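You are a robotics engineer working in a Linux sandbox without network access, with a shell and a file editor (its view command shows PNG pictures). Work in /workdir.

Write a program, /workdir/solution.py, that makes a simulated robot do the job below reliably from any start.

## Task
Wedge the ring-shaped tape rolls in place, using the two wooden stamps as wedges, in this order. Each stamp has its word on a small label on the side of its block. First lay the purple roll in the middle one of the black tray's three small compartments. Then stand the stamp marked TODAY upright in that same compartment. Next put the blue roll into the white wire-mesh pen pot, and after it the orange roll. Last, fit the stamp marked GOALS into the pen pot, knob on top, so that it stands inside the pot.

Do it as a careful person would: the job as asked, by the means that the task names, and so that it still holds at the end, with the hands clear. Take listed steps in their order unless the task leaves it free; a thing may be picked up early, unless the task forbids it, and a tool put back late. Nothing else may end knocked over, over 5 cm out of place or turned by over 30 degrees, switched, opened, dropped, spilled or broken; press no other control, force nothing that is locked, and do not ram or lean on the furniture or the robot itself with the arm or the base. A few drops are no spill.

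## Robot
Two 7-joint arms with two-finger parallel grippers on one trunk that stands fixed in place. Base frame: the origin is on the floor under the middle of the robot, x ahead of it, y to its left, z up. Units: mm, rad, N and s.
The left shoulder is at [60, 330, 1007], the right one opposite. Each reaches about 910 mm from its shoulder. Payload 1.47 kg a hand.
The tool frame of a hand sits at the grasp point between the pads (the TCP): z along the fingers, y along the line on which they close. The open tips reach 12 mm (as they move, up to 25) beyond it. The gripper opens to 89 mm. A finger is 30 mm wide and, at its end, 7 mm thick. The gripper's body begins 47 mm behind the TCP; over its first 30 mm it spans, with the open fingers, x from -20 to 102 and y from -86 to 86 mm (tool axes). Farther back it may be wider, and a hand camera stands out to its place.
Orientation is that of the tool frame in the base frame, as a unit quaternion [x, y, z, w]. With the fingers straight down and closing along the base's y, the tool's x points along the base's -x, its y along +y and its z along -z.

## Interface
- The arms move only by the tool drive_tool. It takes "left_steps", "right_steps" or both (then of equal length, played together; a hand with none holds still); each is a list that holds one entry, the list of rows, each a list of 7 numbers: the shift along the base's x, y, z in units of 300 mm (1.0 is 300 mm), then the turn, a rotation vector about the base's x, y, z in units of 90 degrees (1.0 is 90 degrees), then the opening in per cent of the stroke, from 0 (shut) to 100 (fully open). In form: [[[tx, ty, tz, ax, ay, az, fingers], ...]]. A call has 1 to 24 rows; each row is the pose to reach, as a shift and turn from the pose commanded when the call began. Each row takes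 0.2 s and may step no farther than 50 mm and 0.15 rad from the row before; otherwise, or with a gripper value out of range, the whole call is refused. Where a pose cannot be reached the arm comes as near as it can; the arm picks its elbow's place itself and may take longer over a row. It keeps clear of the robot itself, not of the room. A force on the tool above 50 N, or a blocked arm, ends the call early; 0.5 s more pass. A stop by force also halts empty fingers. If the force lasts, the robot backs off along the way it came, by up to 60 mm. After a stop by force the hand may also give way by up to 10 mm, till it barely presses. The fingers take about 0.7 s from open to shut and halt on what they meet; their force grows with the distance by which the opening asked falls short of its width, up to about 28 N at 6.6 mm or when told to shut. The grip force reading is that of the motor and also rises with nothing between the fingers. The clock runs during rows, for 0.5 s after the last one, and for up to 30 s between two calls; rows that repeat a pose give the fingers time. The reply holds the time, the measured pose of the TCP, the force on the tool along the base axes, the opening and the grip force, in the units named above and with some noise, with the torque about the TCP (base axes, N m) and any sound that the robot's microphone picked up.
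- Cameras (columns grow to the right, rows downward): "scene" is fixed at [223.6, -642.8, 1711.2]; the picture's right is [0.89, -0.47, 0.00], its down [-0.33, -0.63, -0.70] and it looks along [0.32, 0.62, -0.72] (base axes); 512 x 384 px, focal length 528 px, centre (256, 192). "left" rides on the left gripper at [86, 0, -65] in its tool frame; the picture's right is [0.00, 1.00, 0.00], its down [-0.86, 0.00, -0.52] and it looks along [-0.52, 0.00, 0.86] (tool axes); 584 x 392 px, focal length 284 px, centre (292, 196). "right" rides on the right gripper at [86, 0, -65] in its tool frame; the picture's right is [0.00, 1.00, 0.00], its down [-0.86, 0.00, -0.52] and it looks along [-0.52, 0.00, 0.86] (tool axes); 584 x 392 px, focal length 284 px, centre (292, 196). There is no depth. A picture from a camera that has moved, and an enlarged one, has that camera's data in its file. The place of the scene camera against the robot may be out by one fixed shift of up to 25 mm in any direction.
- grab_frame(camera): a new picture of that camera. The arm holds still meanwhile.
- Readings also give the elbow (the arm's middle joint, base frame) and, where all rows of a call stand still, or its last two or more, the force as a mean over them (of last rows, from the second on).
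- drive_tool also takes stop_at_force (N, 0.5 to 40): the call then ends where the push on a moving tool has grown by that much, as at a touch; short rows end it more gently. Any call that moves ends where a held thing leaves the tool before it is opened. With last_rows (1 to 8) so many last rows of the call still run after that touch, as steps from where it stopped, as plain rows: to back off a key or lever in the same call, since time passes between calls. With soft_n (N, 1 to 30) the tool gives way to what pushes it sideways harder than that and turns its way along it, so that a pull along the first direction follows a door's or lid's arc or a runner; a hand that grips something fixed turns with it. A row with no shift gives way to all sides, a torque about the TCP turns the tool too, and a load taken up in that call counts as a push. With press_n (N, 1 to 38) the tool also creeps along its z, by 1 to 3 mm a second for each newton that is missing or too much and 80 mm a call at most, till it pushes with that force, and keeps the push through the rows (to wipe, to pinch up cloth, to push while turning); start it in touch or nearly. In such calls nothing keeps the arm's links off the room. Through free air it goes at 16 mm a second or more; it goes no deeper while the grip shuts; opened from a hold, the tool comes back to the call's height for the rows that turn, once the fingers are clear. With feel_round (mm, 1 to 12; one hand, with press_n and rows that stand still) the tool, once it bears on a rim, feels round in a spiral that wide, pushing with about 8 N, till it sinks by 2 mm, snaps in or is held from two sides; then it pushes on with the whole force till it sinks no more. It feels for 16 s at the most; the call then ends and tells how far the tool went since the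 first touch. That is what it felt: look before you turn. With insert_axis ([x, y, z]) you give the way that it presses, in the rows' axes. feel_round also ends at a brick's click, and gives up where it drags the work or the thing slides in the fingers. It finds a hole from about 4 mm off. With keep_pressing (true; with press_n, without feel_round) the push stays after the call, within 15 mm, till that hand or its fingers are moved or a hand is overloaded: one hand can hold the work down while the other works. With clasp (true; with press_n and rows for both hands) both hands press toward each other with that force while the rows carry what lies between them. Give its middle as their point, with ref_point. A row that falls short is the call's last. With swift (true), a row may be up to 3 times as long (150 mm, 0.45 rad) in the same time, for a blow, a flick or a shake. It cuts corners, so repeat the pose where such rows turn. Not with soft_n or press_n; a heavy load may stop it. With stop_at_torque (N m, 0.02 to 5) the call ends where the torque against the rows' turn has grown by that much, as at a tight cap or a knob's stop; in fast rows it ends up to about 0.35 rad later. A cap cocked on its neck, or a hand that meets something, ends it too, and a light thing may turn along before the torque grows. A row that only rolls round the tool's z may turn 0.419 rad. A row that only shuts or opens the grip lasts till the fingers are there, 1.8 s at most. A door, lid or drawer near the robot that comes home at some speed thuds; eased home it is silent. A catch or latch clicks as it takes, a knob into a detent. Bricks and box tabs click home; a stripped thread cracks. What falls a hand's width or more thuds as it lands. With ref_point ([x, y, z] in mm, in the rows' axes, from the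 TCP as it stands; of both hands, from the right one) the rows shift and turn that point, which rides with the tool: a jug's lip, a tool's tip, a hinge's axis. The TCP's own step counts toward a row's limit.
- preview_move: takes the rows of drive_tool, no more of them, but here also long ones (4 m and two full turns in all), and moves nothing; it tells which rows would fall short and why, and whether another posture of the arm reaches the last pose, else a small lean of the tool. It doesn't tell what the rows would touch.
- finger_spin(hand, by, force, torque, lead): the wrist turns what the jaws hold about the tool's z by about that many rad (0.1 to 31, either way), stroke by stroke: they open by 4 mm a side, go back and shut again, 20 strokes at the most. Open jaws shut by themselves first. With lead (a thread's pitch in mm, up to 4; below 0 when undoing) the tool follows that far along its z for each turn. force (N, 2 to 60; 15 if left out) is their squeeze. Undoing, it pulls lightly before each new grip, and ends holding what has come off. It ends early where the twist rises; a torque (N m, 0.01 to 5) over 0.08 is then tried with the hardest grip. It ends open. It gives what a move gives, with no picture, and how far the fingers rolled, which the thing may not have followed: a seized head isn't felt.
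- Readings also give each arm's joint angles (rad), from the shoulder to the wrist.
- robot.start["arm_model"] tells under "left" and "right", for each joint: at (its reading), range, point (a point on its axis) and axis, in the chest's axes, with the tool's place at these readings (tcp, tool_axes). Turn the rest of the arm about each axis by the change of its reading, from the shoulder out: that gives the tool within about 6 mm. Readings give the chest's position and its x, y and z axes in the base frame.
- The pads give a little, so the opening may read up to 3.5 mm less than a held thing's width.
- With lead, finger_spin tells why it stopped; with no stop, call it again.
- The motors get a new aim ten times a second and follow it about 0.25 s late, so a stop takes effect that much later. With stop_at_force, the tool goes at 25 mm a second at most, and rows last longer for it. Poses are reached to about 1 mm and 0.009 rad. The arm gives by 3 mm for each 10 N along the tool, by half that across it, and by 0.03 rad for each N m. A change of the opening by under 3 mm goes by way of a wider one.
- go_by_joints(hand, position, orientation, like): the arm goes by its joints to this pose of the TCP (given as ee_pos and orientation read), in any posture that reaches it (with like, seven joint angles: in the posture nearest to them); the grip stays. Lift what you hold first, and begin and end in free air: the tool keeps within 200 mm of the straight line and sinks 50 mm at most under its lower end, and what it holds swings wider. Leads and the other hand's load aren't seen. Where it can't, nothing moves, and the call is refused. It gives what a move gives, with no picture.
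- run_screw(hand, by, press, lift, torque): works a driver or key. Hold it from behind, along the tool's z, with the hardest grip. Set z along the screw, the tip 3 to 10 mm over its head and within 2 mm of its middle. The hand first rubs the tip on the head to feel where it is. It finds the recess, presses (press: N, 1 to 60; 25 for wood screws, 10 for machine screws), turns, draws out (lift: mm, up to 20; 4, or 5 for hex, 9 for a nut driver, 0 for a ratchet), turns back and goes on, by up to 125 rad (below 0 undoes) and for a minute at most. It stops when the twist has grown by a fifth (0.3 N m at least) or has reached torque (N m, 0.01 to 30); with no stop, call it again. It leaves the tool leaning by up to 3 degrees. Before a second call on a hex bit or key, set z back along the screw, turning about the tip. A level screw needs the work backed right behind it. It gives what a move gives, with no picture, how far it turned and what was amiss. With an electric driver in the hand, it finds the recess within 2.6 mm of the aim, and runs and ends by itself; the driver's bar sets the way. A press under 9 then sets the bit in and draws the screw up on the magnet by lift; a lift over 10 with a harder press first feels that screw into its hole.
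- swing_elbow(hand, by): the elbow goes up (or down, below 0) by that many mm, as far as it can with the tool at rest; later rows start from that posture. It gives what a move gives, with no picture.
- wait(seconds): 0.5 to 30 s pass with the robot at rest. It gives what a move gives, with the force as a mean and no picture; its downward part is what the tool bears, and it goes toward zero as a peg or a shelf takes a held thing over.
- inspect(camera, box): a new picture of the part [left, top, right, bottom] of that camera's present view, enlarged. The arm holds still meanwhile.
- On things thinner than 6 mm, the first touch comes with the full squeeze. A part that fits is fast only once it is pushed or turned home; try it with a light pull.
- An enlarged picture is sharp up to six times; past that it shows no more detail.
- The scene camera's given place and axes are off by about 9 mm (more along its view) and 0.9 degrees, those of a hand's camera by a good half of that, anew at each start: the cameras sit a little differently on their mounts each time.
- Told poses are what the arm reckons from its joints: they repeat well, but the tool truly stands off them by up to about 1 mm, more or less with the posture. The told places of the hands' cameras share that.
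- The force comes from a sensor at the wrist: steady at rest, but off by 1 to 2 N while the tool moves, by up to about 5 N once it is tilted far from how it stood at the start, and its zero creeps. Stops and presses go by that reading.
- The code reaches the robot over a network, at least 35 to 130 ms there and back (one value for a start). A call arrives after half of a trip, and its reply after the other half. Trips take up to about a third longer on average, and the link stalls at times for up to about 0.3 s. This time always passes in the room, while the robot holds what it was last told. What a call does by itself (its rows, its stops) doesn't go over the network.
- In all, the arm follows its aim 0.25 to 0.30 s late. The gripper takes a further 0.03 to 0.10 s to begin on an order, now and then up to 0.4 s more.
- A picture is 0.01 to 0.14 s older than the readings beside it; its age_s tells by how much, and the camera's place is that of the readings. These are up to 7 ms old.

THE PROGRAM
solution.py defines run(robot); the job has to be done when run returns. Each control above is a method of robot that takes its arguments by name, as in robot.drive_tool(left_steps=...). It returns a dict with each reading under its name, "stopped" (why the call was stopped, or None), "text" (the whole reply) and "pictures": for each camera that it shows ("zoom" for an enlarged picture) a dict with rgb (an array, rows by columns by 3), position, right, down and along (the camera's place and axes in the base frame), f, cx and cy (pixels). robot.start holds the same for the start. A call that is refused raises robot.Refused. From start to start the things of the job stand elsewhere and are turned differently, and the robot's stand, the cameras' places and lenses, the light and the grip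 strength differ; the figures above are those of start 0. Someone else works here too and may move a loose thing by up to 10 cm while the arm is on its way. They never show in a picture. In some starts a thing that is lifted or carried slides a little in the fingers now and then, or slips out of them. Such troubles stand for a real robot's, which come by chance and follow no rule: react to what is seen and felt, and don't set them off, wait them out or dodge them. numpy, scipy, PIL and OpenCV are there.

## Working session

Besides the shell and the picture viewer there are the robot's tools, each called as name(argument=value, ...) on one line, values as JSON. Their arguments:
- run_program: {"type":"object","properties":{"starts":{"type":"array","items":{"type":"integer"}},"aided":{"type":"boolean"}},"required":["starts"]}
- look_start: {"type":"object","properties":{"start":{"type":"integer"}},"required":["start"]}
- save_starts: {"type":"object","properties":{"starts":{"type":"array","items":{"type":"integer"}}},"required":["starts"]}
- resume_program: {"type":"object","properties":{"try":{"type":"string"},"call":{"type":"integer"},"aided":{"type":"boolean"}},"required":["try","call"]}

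Start 0 reads:
time_s: 0.0
left_ee_pos: [361.6, 150.8, 1093.4]
left_orientation: [0.0, 1.0, 0.0, 0.0]
left_wrist_force: [0.0, 0.0, 0.0]
left_torque: [0.0, 0.0, 0.0]
left_grip_width: 88.7
left_grip_force: 0.1
left_joint angles: [0.742, -0.433, -0.157, 2.091, -0.066, 1.478, -2.538]
left_elbow: [9.8, 387.1, 1294.9]
right_ee_pos: [349.8, -606.1, 1132.9]
right_orientation: [0.0, 1.0, 0.0, 0.0]
right_wrist_force: [0.0, 0.0, 0.0]
right_torque: [0.0, 0.0, 0.0]
right_grip_width: 88.7
right_grip_force: 0.1
right_joint angles: [-0.592, -0.243, -0.141, 1.815, -0.033, 1.566, 2.412]
right_elbow: [39.0, -324.9, 1304.0]
chest position: [0.0, 0.1, 1007.1]
chest axes: [[1.0, -0.0002, 0.0], [0.0002, 1.0, 0.0], [0.0, 0.0, 1.0]]
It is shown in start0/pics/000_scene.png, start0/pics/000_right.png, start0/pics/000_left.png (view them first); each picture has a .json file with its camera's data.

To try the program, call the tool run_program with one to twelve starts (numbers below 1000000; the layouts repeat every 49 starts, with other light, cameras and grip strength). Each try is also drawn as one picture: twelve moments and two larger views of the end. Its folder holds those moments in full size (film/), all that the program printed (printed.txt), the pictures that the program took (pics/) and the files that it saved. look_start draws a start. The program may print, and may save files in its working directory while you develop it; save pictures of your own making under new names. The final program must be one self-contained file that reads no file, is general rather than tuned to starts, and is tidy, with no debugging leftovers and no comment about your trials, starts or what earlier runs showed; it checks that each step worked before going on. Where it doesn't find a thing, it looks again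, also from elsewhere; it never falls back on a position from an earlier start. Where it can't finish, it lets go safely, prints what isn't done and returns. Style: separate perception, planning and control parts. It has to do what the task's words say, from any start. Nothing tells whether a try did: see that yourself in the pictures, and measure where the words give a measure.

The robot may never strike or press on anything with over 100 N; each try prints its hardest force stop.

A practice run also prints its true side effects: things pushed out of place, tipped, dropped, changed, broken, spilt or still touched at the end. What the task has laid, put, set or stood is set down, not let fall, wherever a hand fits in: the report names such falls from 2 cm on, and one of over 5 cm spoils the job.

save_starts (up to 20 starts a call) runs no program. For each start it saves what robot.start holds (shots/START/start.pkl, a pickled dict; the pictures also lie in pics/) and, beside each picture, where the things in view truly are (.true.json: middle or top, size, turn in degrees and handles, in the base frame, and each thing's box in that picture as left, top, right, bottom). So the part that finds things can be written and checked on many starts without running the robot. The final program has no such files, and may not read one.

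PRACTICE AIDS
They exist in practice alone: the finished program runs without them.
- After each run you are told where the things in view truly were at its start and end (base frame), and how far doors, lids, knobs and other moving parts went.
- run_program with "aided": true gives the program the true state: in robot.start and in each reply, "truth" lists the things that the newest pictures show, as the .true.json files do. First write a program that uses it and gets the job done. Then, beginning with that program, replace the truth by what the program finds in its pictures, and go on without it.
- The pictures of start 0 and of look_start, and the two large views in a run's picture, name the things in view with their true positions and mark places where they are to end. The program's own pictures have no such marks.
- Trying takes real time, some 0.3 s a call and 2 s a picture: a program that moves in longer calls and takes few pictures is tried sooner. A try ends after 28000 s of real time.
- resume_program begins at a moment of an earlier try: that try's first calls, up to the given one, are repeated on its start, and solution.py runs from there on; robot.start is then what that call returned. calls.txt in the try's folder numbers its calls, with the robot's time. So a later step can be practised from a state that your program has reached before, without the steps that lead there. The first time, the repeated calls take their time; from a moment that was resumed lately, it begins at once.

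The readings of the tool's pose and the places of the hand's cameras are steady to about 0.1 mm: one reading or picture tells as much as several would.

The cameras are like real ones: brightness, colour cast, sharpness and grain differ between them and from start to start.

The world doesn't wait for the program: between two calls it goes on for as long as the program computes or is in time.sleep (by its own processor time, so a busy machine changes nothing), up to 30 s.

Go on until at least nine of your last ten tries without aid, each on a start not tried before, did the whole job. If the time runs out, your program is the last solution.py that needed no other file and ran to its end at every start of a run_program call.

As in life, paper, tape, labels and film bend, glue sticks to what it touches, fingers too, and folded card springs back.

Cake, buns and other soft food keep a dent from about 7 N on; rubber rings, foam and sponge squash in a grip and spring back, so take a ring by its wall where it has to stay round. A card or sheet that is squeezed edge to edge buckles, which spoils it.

```bash
cd /workdir; ls -laR . | head -50; nproc; free -g; python3 -V; python3 -c "import cv2, scipy, numpy; print(cv2.__version__, scipy.__version__, numpy.__version__)"; pip list 2>/dev/null
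```

```text
.:
total 16
drwxr-xr-x  4 agent agent 4096 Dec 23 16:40 .
drwxr-xr-x 22 root  root  4096 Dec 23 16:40 ..
drwxr-xr-x  2 agent agent 4096 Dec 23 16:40 pics
drwxr-xr-x  3 agent agent 4096 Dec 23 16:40 start0

./pics:
total 8
drwxr-xr-x 2 agent agent 4096 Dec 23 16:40 .
drwxr-xr-x 4 agent agent 4096 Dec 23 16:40 ..

./start0:
total 12
drwxr-xr-x 3 agent agent 4096 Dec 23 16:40 .
drwxr-xr-x 4 agent agent 4096 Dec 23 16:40 ..
drwxr-xr-x 2 agent agent 4096 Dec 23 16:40 pics

./start0/pics:
total 928
drwxr-xr-x 2 agent agent   4096 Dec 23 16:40 .
drwxr-xr-x 3 agent agent   4096 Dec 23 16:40 ..
-rw-r--r-- 1 agent agent    193 Jan  1  1970 000_left.json
-rw-r--r-- 1 agent agent 300023 Jan  1  1970 000_left.png
-rw-r--r-- 1 agent agent    194 Jan  1  1970 000_right.json
-rw-r--r-- 1 agent agent 333711 Jan  1  1970 000_right.png
-rw-r--r-- 1 agent agent    196 Jan  1  1970 000_scene.json
-rw-r--r-- 1 agent agent 290476 Jan  1  1970 000_scene.png
2
               total        used        free      shared  buff/cache   available
Mem:               3           0           3           0           0           3
Swap:              0           0           0
Python 3.13.15
4.12.0 1.16.1 2.3.5
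```

View /workdir/start0/pics/000_scene.png

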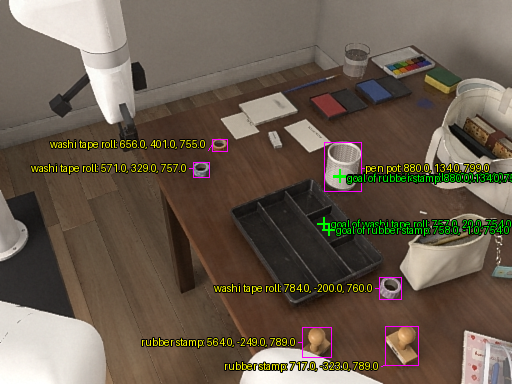

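View /workdir/start0/pics/000_right.png

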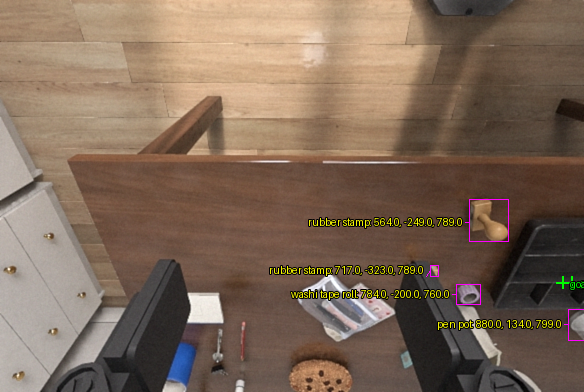

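View /workdir/start0/pics/000_left.png

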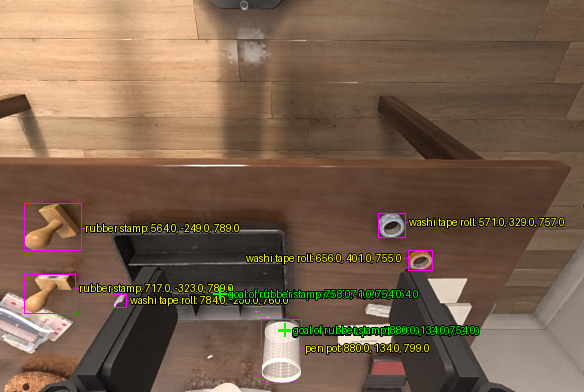

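save_starts(starts=[0,1,2,3,4,5,6,7,8,9,10,11,12,13,14,15,16,17,18,19])

```text
shots/0: start.pkl, pics/000_scene.true.json, pics/000_right.true.json, pics/000_left.true.json
shots/1: start.pkl, pics/000_scene.true.json, pics/000_right.true.json, pics/000_left.true.json
shots/2: start.pkl, pics/000_scene.true.json, pics/000_right.true.json, pics/000_left.true.json
shots/3: start.pkl, pics/000_scene.true.json, pics/000_right.true.json, pics/000_left.true.json
shots/4: start.pkl, pics/000_scene.true.json, pics/000_right.true.json, pics/000_left.true.json
shots/5: start.pkl, pics/000_scene.true.json, pics/000_right.true.json, pics/000_left.true.json
shots/6: start.pkl, pics/000_scene.true.json, pics/000_right.true.json, pics/000_left.true.json
shots/7: start.pkl, pics/000_scene.true.json, pics/000_right.true.json, pics/000_left.true.json
shots/8: start.pkl, pics/000_scene.true.json, pics/000_right.true.json, pics/000_left.true.json
shots/9: start.pkl, pics/000_scene.true.json, pics/000_right.true.json, pics/000_left.true.json
shots/10: start.pkl, pics/000_scene.true.json, pics/000_right.true.json, pics/000_left.true.json
shots/11: start.pkl, pics/000_scene.true.json, pics/000_right.true.json, pics/000_left.true.json
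shots/12: start.pkl, pics/000_scene.true.json, pics/000_right.true.json, pics/000_left.true.json
shots/13: start.pkl, pics/000_scene.true.json, pics/000_right.true.json, pics/000_left.true.json
shots/14: start.pkl, pics/000_scene.true.json, pics/000_right.true.json, pics/000_left.true.json
shots/15: start.pkl, pics/000_scene.true.json, pics/000_right.true.json, pics/000_left.true.json
shots/16: start.pkl, pics/000_scene.true.json, pics/000_right.true.json, pics/000_left.true.json
shots/17: start.pkl, pics/000_scene.true.json, pics/000_right.true.json, pics/000_left.true.json
shots/18: start.pkl, pics/000_scene.true.json, pics/000_right.true.json, pics/000_left.true.json
shots/19: start.pkl, pics/000_scene.true.json, pics/000_right.true.json, pics/000_left.true.json
```

```bash
cd /workdir; cat start0/pics/*.json; ls -R shots | head -40
```

```text
{"position": [274.8, 150.6, 1157.7], "right": [-0.0006, 1.0, 0.0001], "down": [0.8565, 0.0005, 0.5162], "along": [0.5162, 0.0005, -0.8565], "f": 283.6, "cx": 292.0, "cy": 196.0, "age_s": 0.044}{"position": [263.8, -605.7, 1196.1], "right": [-0.0008, 1.0, -0.0004], "down": [0.8563, 0.001, 0.5165], "along": [0.5165, 0.0001, -0.8563], "f": 283.6, "cx": 292.0, "cy": 196.0, "age_s": 0.029}{"position": [223.6, -642.8, 1711.2], "right": [0.8851, -0.4653, 0.0], "down": [-0.3334, -0.6341, -0.6977], "along": [0.3246, 0.6175, -0.7164], "f": 527.5, "cx": 256.0, "cy": 192.0, "age_s": 0.05}shots:
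0
1
10
11
12
13
14
15
16
17
18
19
2
3
4
5
6
7
8
9

shots/0:
pics
start.pkl

shots/0/pics:
000_left.json
000_left.png
000_left.true.json
000_right.json
000_right.png
000_right.true.json
000_scene.json
000_scene.png
000_scene.true.json

shots/1:
pics
start.pkl
```

```bash
cd /workdir; cat shots/0/pics/000_scene.true.json; echo; cat shots/0/pics/000_left.true.json; echo; python3 -c "
import pickle
d=pickle.load(open('shots/0/start.pkl','rb'))
for k,v in d.items():
    if k=='pictures':
        for c,p in v.items(): print(c,{a:(b if a!='rgb' else b.shape) for a,b in p.items()})
    else: print(k,v)
"
```

```text
{"time_s": 0.0, "things": [{"name": "washi tape roll", "centre": [784.0, -200.0, 760.0], "size": [42.0, 42.0, 20.0], "yaw": -68.0, "tilt": 0, "foot_top_z": [750.0, 770.0], "box": [379, 277, 401, 299]}, {"name": "tray", "top": [758.0, -1.0, 754.0], "size": [84.0, 66.0], "yaw": 91.0}, {"name": "rubber stamp", "centre": [564.0, -249.0, 789.0], "size": [62.0, 31.0, 78.0], "yaw": 15.0, "tilt": 0, "foot_top_z": [750.0, 828.0], "handles": [[564.0, -249.0, 811.0]], "box": [302, 327, 331, 357]}, {"name": "washi tape roll", "centre": [571.0, 329.0, 757.0], "size": [42.0, 42.0, 15.0], "yaw": 115.0, "tilt": 0, "foot_top_z": [750.0, 765.0], "box": [193, 162, 209, 177]}, {"name": "pen pot", "centre": [880.0, 134.0, 799.0], "size": [80.0, 80.0, 98.0], "yaw": -111.0, "tilt": 0, "foot_top_z": [750.0, 848.0], "box": [324, 142, 361, 191]}, {"name": "washi tape roll", "centre": [656.0, 401.0, 755.0], "size": [42.0, 42.0, 10.0], "yaw": 49.0, "tilt": 0, "foot_top_z": [750.0, 760.0], "box": [212, 139, 227, 151]}, {"name": "rubber stamp", "centre": [717.0, -323.0, 789.0], "size": [62.0, 31.0, 78.0], "yaw": -90.0, "tilt": 0, "foot_top_z": [750.0, 828.0], "handles": [[717.0, -323.0, 811.0]],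 "box": [385, 326, 418, 365]}, {"name": "pen pot", "top": [880.0, 134.0, 754.0], "size": [55.0, 55.0], "yaw": -111.0}]}
{"time_s": 0.0, "things": [{"name": "washi tape roll", "centre": [784.0, -200.0, 760.0], "size": [42.0, 42.0, 20.0], "yaw": -68.0, "tilt": 0, "foot_top_z": [750.0, 770.0], "box": [113, 294, 126, 307]}, {"name": "tray", "top": [758.0, -1.0, 754.0], "size": [84.0, 66.0], "yaw": 91.0}, {"name": "rubber stamp", "centre": [564.0, -249.0, 789.0], "size": [62.0, 31.0, 78.0], "yaw": 15.0, "tilt": 0, "foot_top_z": [750.0, 828.0], "handles": [[564.0, -249.0, 811.0]], "box": [24, 203, 81, 250]}, {"name": "washi tape roll", "centre": [571.0, 329.0, 757.0], "size": [42.0, 42.0, 15.0], "yaw": 115.0, "tilt": 0, "foot_top_z": [750.0, 765.0], "box": [378, 213, 405, 237]}, {"name": "pen pot", "centre": [880.0, 134.0, 799.0], "size": [80.0, 80.0, 98.0], "yaw": -111.0, "tilt": 0, "foot_top_z": [750.0, 848.0], "box": [261, 319, 301, 383]}, {"name": "washi tape roll", "centre": [656.0, 401.0, 755.0], "size": [42.0, 42.0, 10.0], "yaw": 49.0, "tilt": 0, "foot_top_z": [750.0, 760.0], "box": [408, 250, 432, 270]}, {"name": "rubber stamp", "centre": [717.0, -323.0, 789.0], "size": [62.0, 31.0, 78.0], "yaw": -90.0, "tilt": 0, "foot_top_z": [750.0, 828.0], "handles": [[717.0, -323.0, 811.0]], "box": [24, 274, 75, 313]}, {"name": "pen pot", "top": [880.0, 134.0, 754.0], "size": [55.0, 55.0], "yaw": -111.0}]}
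stopped None
text time_s: 0.0
left_ee_pos: [361.6, 150.8, 1093.4]
left_orientation: [0.0, 1.0, 0.0, 0.0]
left_wrist_force: [0.0, 0.0, 0.0]
left_torque: [0.0, 0.0, 0.0]
left_grip_width: 88.7
left_grip_force: 0.1
left_joint angles: [0.742, -0.433, -0.157, 2.091, -0.066, 1.478, -2.538]
left_elbow: [9.8, 387.1, 1294.9]
right_ee_pos: [349.8, -606.1, 1132.9]
right_orientation: [0.0, 1.0, 0.0, 0.0]
right_wrist_force: [0.0, 0.0, 0.0]
right_torque: [0.0, 0.0, 0.0]
right_grip_width: 88.7
right_grip_force: 0.1
right_joint angles: [-0.592, -0.243, -0.141, 1.815, -0.033, 1.566, 2.412]
right_elbow: [39.0, -324.9, 1304.0]
chest position: [0.0, 0.1, 1007.1]
chest axes: [[1.0, -0.0002, 0.0], [0.0002, 1.0, 0.0], [0.0, 0.0, 1.0]]
time_s 0.0
left_ee_pos [361.6, 150.8, 1093.4]
left_orientation [0.0, 1.0, 0.0, 0.0]
left_wrist_force [0.0, 0.0, 0.0]
left_torque [0.0, 0.0, 0.0]
left_grip_width 88.7
left_grip_force 0.1
left_joint angles [0.742, -0.433, -0.157, 2.091, -0.066, 1.478, -2.538]
left_elbow [9.8, 387.1, 1294.9]
right_ee_pos [349.8, -606.1, 1132.9]
right_orientation [0.0, 1.0, 0.0, 0.0]
right_wrist_force [0.0, 0.0, 0.0]
right_torque [0.0, 0.0, 0.0]
right_grip_width 88.7
right_grip_force 0.1
right_joint angles [-0.592, -0.243, -0.141, 1.815, -0.033, 1.566, 2.412]
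right_elbow [39.0, -324.9, 1304.0]
chest position [0.0, 0.1, 1007.1]
chest axes [[1.0, -0.0002, 0.0], [0.0002, 1.0, 0.0], [0.0, 0.0, 1.0]]
scene {'position': array([ 223.6, -642.8, 1711.2]), 'right': array([ 0.8851, -0.4653,  0.    ]), 'down': array([-0.3334, -0.6341, -0.6977]), 'along': array([ 0.3246,  0.6175, -0.7164]), 'f': 527.5, 'cx': 256.0, 'cy': 192.0, 'age_s': 0.05, 'rgb': (384, 512, 3)}
right {'position': array([ 263.8, -605.7, 1196.1]), 'right': array([-8.e-04,  1.e+00, -4.e-04]), 'down': array([0.8563, 0.001 , 0.5165]), 'along': array([ 5.165e-01,  1.000e-04, -8.563e-01]), 'f': 283.6, 'cx': 292.0, 'cy': 196.0, 'age_s': 0.029, 'rgb': (392, 584, 3)}
left {'position': array([ 274.8,  150.6, 1157.7]), 'right': array([-6.e-04,  1.e+00,  1.e-04]), 'down': array([8.565e-01, 5.000e-04, 5.162e-01]), 'along': array([ 5.162e-01,  5.000e-04, -8.565e-01]), 'f': 283.6, 'cx': 292.0, 'cy': 196.0, 'age_s': 0.044, 'rgb': (392, 584, 3)}
arm_model {'left': {'at': [0.74124, -0.43337, -0.1576, 2.09178, -0.06632, 1.47917, -2.53771], 'range': [[-3.05433, 3.05433], [-2.02458, 2.05949], [-3.05433, 3.05433], [-0.05236, 3.15905], [-3.05433, 3.05433], [-1.65806, 3.10669], [-3.05433, 3.05433]], 'point': [[60.0, 330.0, 0.0], [60.0, 330.0, 0.0], [-30.8, 413.1, 265.9], [9.5, 387.4, 287.7], [299.0, 193.8, 333.2], [299.0, 193.8, 333.2], [361.5, 150.7, 236.2]], 'axis': [[0.0, 0.0, -1.0], [0.6753, 0.7376, 0.0], [0.3098, -0.2836, -0.9075], [0.5618, 0.8246, -0.0659], [-0.8195, 0.5657, 0.0919], [0.5681, 0.823, 0.0001], [0.0003, -0.0003, 1.0]], 'slides': [False, False, False, False, False, False, False], 'tcp': [361.4, 150.7, 86.4], 'tool_axes': [[-1.0, 0.0002, 0.0003], [0.0002, 1.0, 0.0003], [-0.0003, 0.0003, -1.0]]}, 'right': {'at': [-0.59236, -0.24243, -0.14102, 1.81532, -0.03403, 1.56591, 2.41239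], 'range': [[-3.05433, 3.05433], [-2.02458, 2.05949], [-3.05433, 3.05433], [-0.05236, 3.15905], [-3.05433, 3.05433], [-1.65806, 3.10669], [-3.05433, 3.05433]], 'point': [[60.0, -330.0, 0.0], [60.0, -330.0, 0.0], [1.7, -290.7, 284.4], [39.4, -325.0, 296.9], [293.4, -555.4, 372.8], [293.4, -555.4, 372.8], [350.0, -606.1, 275.8]], 'axis': [[0.0, 0.0, 1.0], [0.5583, 0.8296, 0.0], [-0.1991, 0.134, 0.9708], [0.6659, 0.7453, 0.0337], [0.7458, -0.6662, -0.0045], [0.6662, 0.7458, -0.0003], [0.0001, -0.0004, -1.0]], 'slides': [False, False, False, False, False, False, False], 'tcp': [350.1, -606.1, 126.0], 'tool_axes': [[-1.0, -0.0001, -0.0001], [-0.0001, 1.0, -0.0004], [0.0001, -0.0004, -1.0]]}}
```

save_starts(starts=[20,21,22,23,24,25,26,27,28,29,30,31,32,33,34,35,36,37,38,39])

```text
shots/20: start.pkl, pics/000_scene.true.json, pics/000_right.true.json, pics/000_left.true.json
shots/21: start.pkl, pics/000_scene.true.json, pics/000_right.true.json, pics/000_left.true.json
shots/22: start.pkl, pics/000_scene.true.json, pics/000_right.true.json, pics/000_left.true.json
shots/23: start.pkl, pics/000_scene.true.json, pics/000_right.true.json, pics/000_left.true.json
shots/24: start.pkl, pics/000_scene.true.json, pics/000_right.true.json, pics/000_left.true.json
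shots/25: start.pkl, pics/000_scene.true.json, pics/000_right.true.json, pics/000_left.true.json
shots/26: start.pkl, pics/000_scene.true.json, pics/000_right.true.json, pics/000_left.true.json
shots/27: start.pkl, pics/000_scene.true.json, pics/000_right.true.json, pics/000_left.true.json
shots/28: start.pkl, pics/000_scene.true.json, pics/000_right.true.json, pics/000_left.true.json
shots/29: start.pkl, pics/000_scene.true.json, pics/000_right.true.json, pics/000_left.true.json
shots/30: start.pkl, pics/000_scene.true.json, pics/000_right.true.json, pics/000_left.true.json
shots/31: start.pkl, pics/000_scene.true.json, pics/000_right.true.json, pics/000_left.true.json
shots/32: start.pkl, pics/000_scene.true.json, pics/000_right.true.json, pics/000_left.true.json
shots/33: start.pkl, pics/000_scene.true.json, pics/000_right.true.json, pics/000_left.true.json
shots/34: start.pkl, pics/000_scene.true.json, pics/000_right.true.json, pics/000_left.true.json
shots/35: start.pkl, pics/000_scene.true.json, pics/000_right.true.json, pics/000_left.true.json
shots/36: start.pkl, pics/000_scene.true.json, pics/000_right.true.json, pics/000_left.true.json
shots/37: start.pkl, pics/000_scene.true.json, pics/000_right.true.json, pics/000_left.true.json
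shots/38: start.pkl, pics/000_scene.true.json, pics/000_right.true.json, pics/000_left.true.json
shots/39: start.pkl, pics/000_scene.true.json, pics/000_right.true.json, pics/000_left.true.json
```

```bash
cd /workdir; mkdir -p tmp; cat > tmp/mont.py <<'E'
import pickle, numpy as np, cv2, sys
def load(s): return pickle.load(open(f'/workdir/shots/{s}/start.pkl','rb'))
for g in range(0,40,12):
    ims=[]
    for s in range(g,min(g+12,40)):
        im=load(s)['pictures']['scene']['rgb'][:,:,::-1].copy()
        cv2.putText(im,str(s),(5,25),0,0.9,(0,255,0),2); ims.append(im)
    while len(ims)<12: ims.append(ims[0]*0)
    cv2.imwrite(f'/workdir/tmp/m{g}.png',np.vstack([np.hstack(ims[i:i+4]) for i in range(0,12,4)]))
E
python3 tmp/mont.py
python3 - <<'E'
import json,pickle
for s in range(40):
    T={}
    for c in ['scene','left','right']:
        for t in json.load(open(f'/workdir/shots/{s}/pics/000_{c}.true.json'))['things']:
            k=(t['name'],tuple(t.get('centre',t.get('top'))))
            T.setdefault(k,[t,''])[1]+=c[0]
    d=pickle.load(open(f'/workdir/shots/{s}/start.pkl','rb'))
    print(s,d['left_ee_pos'],d['right_ee_pos'],d['pictures']['scene']['position'],d['chest position'])
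    for k,(t,c) in sorted(T.items()):
        if k[0]=='pen pot' and 'top' in t: continue
        print('   ',k[0][:5],[int(x) for x in k[1]],[int(x) for x in t['size']],int(t['yaw']),c,end=';')
    print()
E
```

```text
0 [361.6, 150.8, 1093.4] [349.8, -606.1, 1132.9] [ 223.6 -642.8 1711.2] [0.0, 0.1, 1007.1]
    pen p [880, 134, 799] [80, 80, 98] -111 slr;    rubbe [564, -249, 789] [62, 31, 78] 15 slr;    rubbe [717, -323, 789] [62, 31, 78] -90 slr;    tray [758, -1, 754] [84, 66] 91 slr;    washi [571, 329, 757] [42, 42, 15] 115 slr;    washi [656, 401, 755] [42, 42, 10] 49 slr;    washi [784, -200, 760] [42, 42, 20] -68 slr;
1 [369.1, 131.8, 1160.6] [327.1, -215.5, 1159.4] [ 961.6 -416.1 1724.4] [0.1, -0.0, 1007.0]
    pen p [665, 185, 799] [80, 80, 98] -169 slr;    rubbe [463, -116, 789] [62, 31, 78] 160 slr;    rubbe [536, -588, 789] [62, 31, 78] 2 slr;    tray [677, 44, 754] [84, 66] 177 slr;    washi [464, 385, 755] [42, 42, 10] 36 slr;    washi [469, 172, 757] [42, 42, 15] -22 slr;    washi [584, -241, 760] [42, 42, 20] 51 slr;
2 [370.6, 126.8, 1090.8] [347.2, -608.7, 1074.6] [ 994.2 -712.6 1509.3] [-0.1, -0.0, 1007.2]
    pen p [663, 291, 799] [80, 80, 98] -69 slr;    rubbe [563, -449, 789] [62, 31, 78] 167 slr;    rubbe [565, -242, 789] [62, 31, 78] -7 slr;    tray [726, 43, 754] [84, 66] 153 slr;    washi [438, 348, 755] [42, 42, 10] -69 slr;    washi [536, 305, 757] [42, 42, 15] 170 slr;    washi [779, -325, 760] [42, 42, 20] 7 slr;
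3 [390.1, 37.2, 1073.2] [357.8, -293.1, 1103.6] [ 919.5  196.2 1618.5] [0.0, -0.2, 1006.9]
    drawe [639, -76, 767] [300, 240, 35] 13 slr;    pen p [592, 166, 799] [80, 80, 98] -95 slr;    rubbe [576, -551, 789] [62, 31, 78] -37 slr;    rubbe [681, -352, 789] [62, 31, 78] 112 slr;    tray [656, -147, 754] [84, 66] 13 slr;    washi [431, 150, 757] [42, 42, 15] 77 slr;    washi [532, 268, 755] [42, 42, 10] -72 slr;    washi [557, -316, 760] [42, 42, 20] -30 slr;
4 [382.0, 88.7, 1079.8] [350.0, -175.6, 1165.8] [ 829.7  729.7 1508.7] [-0.0, 0.0, 1007.0]
    drawe [553, -37, 767] [300, 240, 35] -6 slr;    pen p [617, 228, 799] [80, 80, 98] -180 slr;    rubbe [431, -537, 789] [62, 31, 78] -93 slr;    rubbe [647, -400, 789] [62, 31, 78] -153 slr;    tray [546, -110, 754] [84, 66] -6 slr;    washi [555, 456, 755] [42, 42, 10] -98 slr;    washi [627, 361, 757] [42, 42, 15] -114 slr;    washi [799, -81, 760] [42, 42, 20] -7 slr;
5 [380.0, 95.7, 1104.0] [397.4, -236.0, 1096.4] [ 786.8 -622.2 1629. ] [0.0, -0.0, 1006.9]
    drawe [558, -95, 767] [300, 240, 35] 76 slr;    pen p [808, 61, 799] [80, 80, 98] 116 slr;    rubbe [412, -460, 789] [62, 31, 78] -74 slr;    rubbe [440, -354, 789] [62, 31, 78] 105 slr;    tray [629, -113, 754] [84, 66] 76 slr;    washi [442, 231, 757] [42, 42, 15] -91 slr;    washi [496, 436, 755] [42, 42, 10] -58 slr;    washi [732, -378, 760] [42, 42, 20] -16 slr;
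6 [438.3, 149.2, 1067.5] [348.8, -177.9, 1158.9] [1098.2  -32.3 1701.3] [0.1, -0.0, 1006.9]
    pen p [659, 273, 799] [80, 80, 98] -86 slr;    rubbe [492, -340, 789] [62, 31, 78] -86 slr;    rubbe [558, -449, 789] [62, 31, 78] -79 slr;    tray [751, 22, 754] [84, 66] 162 slr;    washi [539, 262, 757] [42, 42, 15] 161 slr;    washi [589, 471, 755] [42, 42, 10] -139 slr;    washi [667, -265, 760] [42, 42, 20] 57 slr;
7 [381.6, 88.2, 1157.1] [326.7, -217.0, 1169.4] [ 984.7  418.8 1646.6] [-0.0, -0.0, 1007.0]
    pen p [657, 252, 799] [80, 80, 98] 8 slr;    rubbe [483, -532, 789] [62, 31, 78] 35 slr;    rubbe [586, -461, 789] [62, 31, 78] -38 slr;    tray [625, 15, 754] [84, 66] -167 slr;    washi [496, 445, 755] [42, 42, 10] -78 slr;    washi [554, 187, 757] [42, 42, 15] 130 slr;    washi [593, -288, 760] [42, 42, 20] 80 slr;
8 [375.5, 113.0, 1154.2] [413.9, -206.8, 1076.6] [1153.2  119.3 1670.2] [-0.1, -0.0, 1007.0]
    drawe [639, -26, 767] [300, 240, 35] 86 slr;    pen p [517, 360, 799] [80, 80, 98] 32 slr;    rubbe [452, -529, 789] [62, 31, 78] 116 slr;    rubbe [582, -384, 789] [62, 31, 78] -5 slr;    tray [712, -31, 754] [84, 66] 86 slr;    washi [397, 504, 755] [42, 42, 10] -43 slr;    washi [470, 204, 757] [42, 42, 15] -65 slr;    washi [551, -225, 760] [42, 42, 20] 157 slr;
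9 [364.2, 144.4, 1086.1] [423.1, -188.3, 1059.7] [1047.9  348.4 1335.6] [0.0, 0.1, 1007.1]
    drawe [639, -82, 767] [300, 240, 35] -83 slr;    pen p [462, 162, 799] [80, 80, 98] 7 slr;    rubbe [404, -144, 789] [62, 31, 78] 3 slr;    rubbe [424, -353, 789] [62, 31, 78] -85 slr;    tray [567, -91, 754] [84, 66] -83 slr;    washi [420, 319, 755] [42, 42, 10] -81 slr;    washi [493, 292, 757] [42, 42, 15] -82 slr;    washi [638, -316, 760] [42, 42, 20] -79 slr;
10 [367.0, 136.5, 1080.3] [403.2, -226.2, 1096.3] [ 380.1  408.3 1690.2] [-0.2, 0.1, 1007.0]
    pen p [700, 276, 799] [80, 80, 98] 170 slr;    rubbe [494, -364, 789] [62, 31, 78] 10 slr;    rubbe [644, -597, 789] [62, 31, 78] 7 slr;    tray [815, 46, 754] [84, 66] 153 slr;    washi [537, 146, 757] [42, 42, 15] -53 slr;    washi [547, 316, 755] [42, 42, 10] -73 slr;    washi [743, -247, 760] [42, 42, 20] -7 slr;
11 [317.4, 43.5, 1150.8] [396.4, -239.9, 1110.9] [1033.9  577.8 1705.6] [-0.1, 0.0, 1007.0]
    drawe [624, -90, 767] [300, 240, 35] -35 slr;    pen p [913, 101, 799] [80, 80, 98] 177 slr;    rubbe [497, -516, 789] [62, 31, 78] -80 slr;    rubbe [672, -488, 789] [62, 31, 78] -8 slr;    tray [582, -150, 754] [84, 66] -35 slr;    washi [487, 473, 755] [42, 42, 10] -134 slr;    washi [492, 227, 757] [42, 42, 15] -92 slr;    washi [667, -345, 760] [42, 42, 20] 130 slr;
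12 [364.6, 143.1, 1140.7] [411.7, -211.9, 1073.1] [ 931.4  361.5 1686.9] [-0.0, -0.0, 1007.0]
    pen p [512, 426, 799] [80, 80, 98] -44 slr;    rubbe [390, -590, 789] [62, 31, 78] 169 slr;    rubbe [417, -139, 789] [62, 31, 78] -138 slr;    tray [726, 40, 754] [84, 66] 160 slr;    washi [387, 357, 755] [42, 42, 10] 42 slr;    washi [476, 253, 757] [42, 42, 15] -165 slr;    washi [657, -286, 760] [42, 42, 20] 2 slr;
13 [362.9, 147.4, 1096.9] [345.9, -183.0, 1143.0] [1164.2  736.9 1758.3] [0.1, -0.0, 1007.1]
    pen p [544, 319, 799] [80, 80, 98] 21 slr;    rubbe [480, -411, 789] [62, 31, 78] -63 slr;    rubbe [555, -440, 789] [62, 31, 78] -77 slr;    tray [710, 6, 754] [84, 66] -102 slr;    washi [482, 141, 757] [42, 42, 15] 24 slr;    washi [537, 467, 755] [42, 42, 10] 83 slr;    washi [660, -234, 760] [42, 42, 20] -97 slr;
14 [374.0, 115.8, 1134.6] [428.5, -243.4, 1139.2] [ 935.4  323.6 1732.2] [-0.1, -0.1, 1007.0]
    pen p [691, 202, 799] [80, 80, 98] 18 slr;    rubbe [631, -481, 789] [62, 31, 78] 53 slr;    rubbe [651, -376, 789] [62, 31, 78] -127 slr;    tray [735, 18, 754] [84, 66] -169 slr;    washi [472, 431, 755] [42, 42, 10] -173 slr;    washi [557, 258, 757] [42, 42, 15] 36 slr;    washi [717, -266, 760] [42, 42, 20] -7 slr;
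15 [378.2, 100.4, 1122.4] [319.2, -226.9, 1166.5] [1277.   -85.2 1594.1] [0.0, 0.0, 1007.0]
    pen p [605, 75, 799] [80, 80, 98] 53 slr;    rubbe [504, -601, 789] [62, 31, 78] -5 slr;    rubbe [727, -348, 789] [62, 31, 78] -173 slr;    tray [558, -77, 754] [84, 66] 178 slr;    washi [576, 368, 755] [42, 42, 10] -40 slr;    washi [595, 190, 757] [42, 42, 15] -126 slr;    washi [664, -428, 760] [42, 42, 20] 174 slr;
16 [369.8, 128.9, 1107.5] [363.2, -146.7, 1167.8] [ 770.4 -616.4 1618.4] [0.0, -0.1, 1006.8]
    pen p [715, 274, 799] [80, 80, 98] -29 slr;    rubbe [523, -423, 789] [62, 31, 78] -64 slr;    rubbe [728, -367, 789] [62, 31, 78] 154 slr;    tray [780, -54, 754] [84, 66] 55 slr;    washi [576, 255, 757] [42, 42, 15] -152 slr;    washi [603, 503, 755] [42, 42, 10] -158 slr;    washi [662, -296, 760] [42, 42, 20] 87 slr;
17 [317.8, 41.8, 1168.7] [386.5, -254.1, 1117.3] [ 747.2  587.1 1736.7] [0.0, -0.0, 1007.0]
    pen p [825, 138, 799] [80, 80, 98] -171 slr;    rubbe [440, -568, 789] [62, 31, 78] -5 slr;    rubbe [563, -492, 789] [62, 31, 78] -7 slr;    tray [557, -30, 754] [84, 66] -90 slr;    washi [490, 434, 755] [42, 42, 10] 25 slr;    washi [572, 203, 757] [42, 42, 15] -117 slr;    washi [680, -227, 760] [42, 42, 20] -24 slr;
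18 [373.6, 117.7, 1082.1] [365.1, -142.2, 1138.7] [ 970.1  455.5 1407.2] [-0.1, 0.0, 1007.0]
    drawe [580, -30, 767] [300, 240, 35] -90 slr;    pen p [623, 257, 799] [80, 80, 98] -82 slr;    rubbe [397, -249, 789] [62, 31, 78] 62 slr;    rubbe [419, -431, 789] [62, 31, 78] -117 slr;    tray [507, -30, 754] [84, 66] -90 slr;    washi [401, 342, 755] [42, 42, 10] -42 slr;    washi [525, 309, 757] [42, 42, 15] -178 slr;    washi [557, -247, 760] [42, 42, 20] 141 slr;
19 [363.4, 145.8, 1089.6] [324.1, -219.8, 1136.4] [ 897.3  476.6 1739.4] [0.0, 0.1, 1006.9]
    drawe [571, -79, 767] [300, 240, 35] 179 slr;    pen p [655, 179, 799] [80, 80, 98] 172 slr;    rubbe [517, -484, 789] [62, 31, 78] -75 slr;    rubbe [592, -505, 789] [62, 31, 78] -152 slr;    tray [572, -6, 754] [84, 66] 179 slr;    washi [560, 233, 757] [42, 42, 15] 170 slr;    washi [694, -274, 760] [42, 42, 20] -79 slr;    washi [698, 517, 755] [42, 42, 10] 8 slr;
20 [379.5, 97.7, 1073.6] [394.6, -241.7, 1099.4] [1152.6  164.1 1528. ] [-0.1, -0.0, 1007.2]
    drawe [665, -33, 767] [300, 240, 35] -93 slr;    pen p [456, 109, 799] [80, 80, 98] 34 slr;    rubbe [444, -417, 789] [62, 31, 78] 150 slr;    rubbe [534, -589, 789] [62, 31, 78] -89 slr;    tray [592, -29, 754] [84, 66] -93 slr;    washi [469, 222, 757] [42, 42, 15] -6 slr;    washi [544, 428, 755] [42, 42, 10] 70 slr;    washi [605, -283, 760] [42, 42, 20] 73 slr;
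21 [494.9, 83.8, 1085.6] [383.2, -259.1, 1073.1] [ 923.3  687.8 1389.5] [0.0, 0.1, 1007.1]
    drawe [619, -41, 767] [300, 240, 35] -81 slr;    pen p [679, 218, 799] [80, 80, 98] -108 slr;    rubbe [648, -458, 789] [62, 31, 78] 11 slr;    rubbe [687, -586, 789] [62, 31, 78] 109 slr;    tray [547, -52, 754] [84, 66] -81 slr;    washi [550, 225, 757] [42, 42, 15] 65 slr;    washi [645, -267, 760] [42, 42, 20] -81 slr;    washi [682, 426, 755] [42, 42, 10] -99 slr;
22 [361.8, 150.4, 1096.3] [361.3, -151.1, 1107.3] [ 971.5  526.5 1595.9] [0.1, 0.1, 1007.0]
    pen p [616, 349, 799] [80, 80, 98] -37 slr;    rubbe [463, -361, 789] [62, 31, 78] -174 slr;    rubbe [617, -340, 789] [62, 31, 78] 99 slr;    tray [782, -55, 754] [84, 66] 20 slr;    washi [437, 460, 755] [42, 42, 10] -157 slr;    washi [502, 258, 757] [42, 42, 15] 148 slr;    washi [664, -204, 760] [42, 42, 20] -154 slr;
23 [356.9, 160.6, 1126.1] [346.9, -609.3, 1082.3] [1090.5  475.9 1498.5] [-0.0, 0.1, 1007.0]
    pen p [576, 375, 799] [80, 80, 98] 169 slr;    rubbe [432, -514, 789] [62, 31, 78] -86 slr;    rubbe [449, -441, 789] [62, 31, 78] 20 slr;    tray [669, 33, 754] [84, 66] -159 slr;    washi [510, 474, 755] [42, 42, 10] -85 slr;    washi [661, 310, 757] [42, 42, 15] 78 slr;    washi [697, -244, 760] [42, 42, 20] 63 slr;
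24 [381.4, 88.9, 1076.8] [344.5, -186.9, 1114.2] [ 981.8  151.2 1684.6] [-0.0, -0.0, 1006.9]
    drawe [597, -42, 767] [300, 240, 35] 95 slr;    pen p [721, 194, 799] [80, 80, 98] -82 slr;    rubbe [537, -580, 789] [62, 31, 78] -48 slr;    rubbe [730, -363, 789] [62, 31, 78] 154 slr;    tray [670, -36, 754] [84, 66] 95 slr;    washi [440, 199, 757] [42, 42, 15] 144 slr;    washi [551, -296, 760] [42, 42, 20] 7 slr;    washi [570, 351, 755] [42, 42, 10] 136 slr;
25 [375.9, 109.2, 1097.7] [367.6, -134.1, 1096.8] [1177.2  298.2 1460.8] [0.0, -0.1, 1006.9]
    drawe [624, -42, 767] [300, 240, 35] -3 slr;    pen p [737, 229, 799] [80, 80, 98] -6 slr;    rubbe [680, -374, 789] [62, 31, 78] 140 slr;    rubbe [701, -305, 789] [62, 31, 78] -14 slr;    tray [621, -115, 754] [84, 66] -3 slr;    washi [602, 241, 757] [42, 42, 15] 98 slr;    washi [734, 339, 755] [42, 42, 10] 172 slr;    washi [839, -96, 760] [42, 42, 20] -158 slr;
26 [371.6, 123.3, 1116.9] [334.5, -204.4, 1128.8] [1032.7  392.9 1629.6] [0.0, -0.0, 1007.0]
    pen p [652, 221, 799] [80, 80, 98] 36 slr;    rubbe [463, -429, 789] [62, 31, 78] -42 slr;    rubbe [656, -508, 789] [62, 31, 78] -105 slr;    tray [572, -43, 754] [84, 66] -96 slr;    washi [433, 171, 757] [42, 42, 15] -91 slr;    washi [494, 471, 755] [42, 42, 10] -133 slr;    washi [586, -293, 760] [42, 42, 20] -103 slr;
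27 [422.8, 188.4, 1081.1] [342.7, -190.8, 1163.0] [ 858.   521.2 1643.4] [0.2, -0.1, 1007.1]
    pen p [503, 81, 799] [80, 80, 98] -21 slr;    rubbe [443, -270, 789] [62, 31, 78] -131 slr;    rubbe [517, -253, 789] [62, 31, 78] -86 slr;    tray [808, -77, 754] [84, 66] 81 slr;    washi [554, 438, 755] [42, 42, 10] -144 slr;    washi [563, 216, 757] [42, 42, 15] 179 slr;    washi [646, -347, 760] [42, 42, 20] 1 slr;
28 [419.0, 197.1, 1065.4] [375.4, -111.2, 1075.0] [1023.4  228.6 1651.7] [0.0, 0.0, 1007.0]Traceback (most recent call last):
  File "<stdin>", line 12, in <module>
KeyError: 'size'
```

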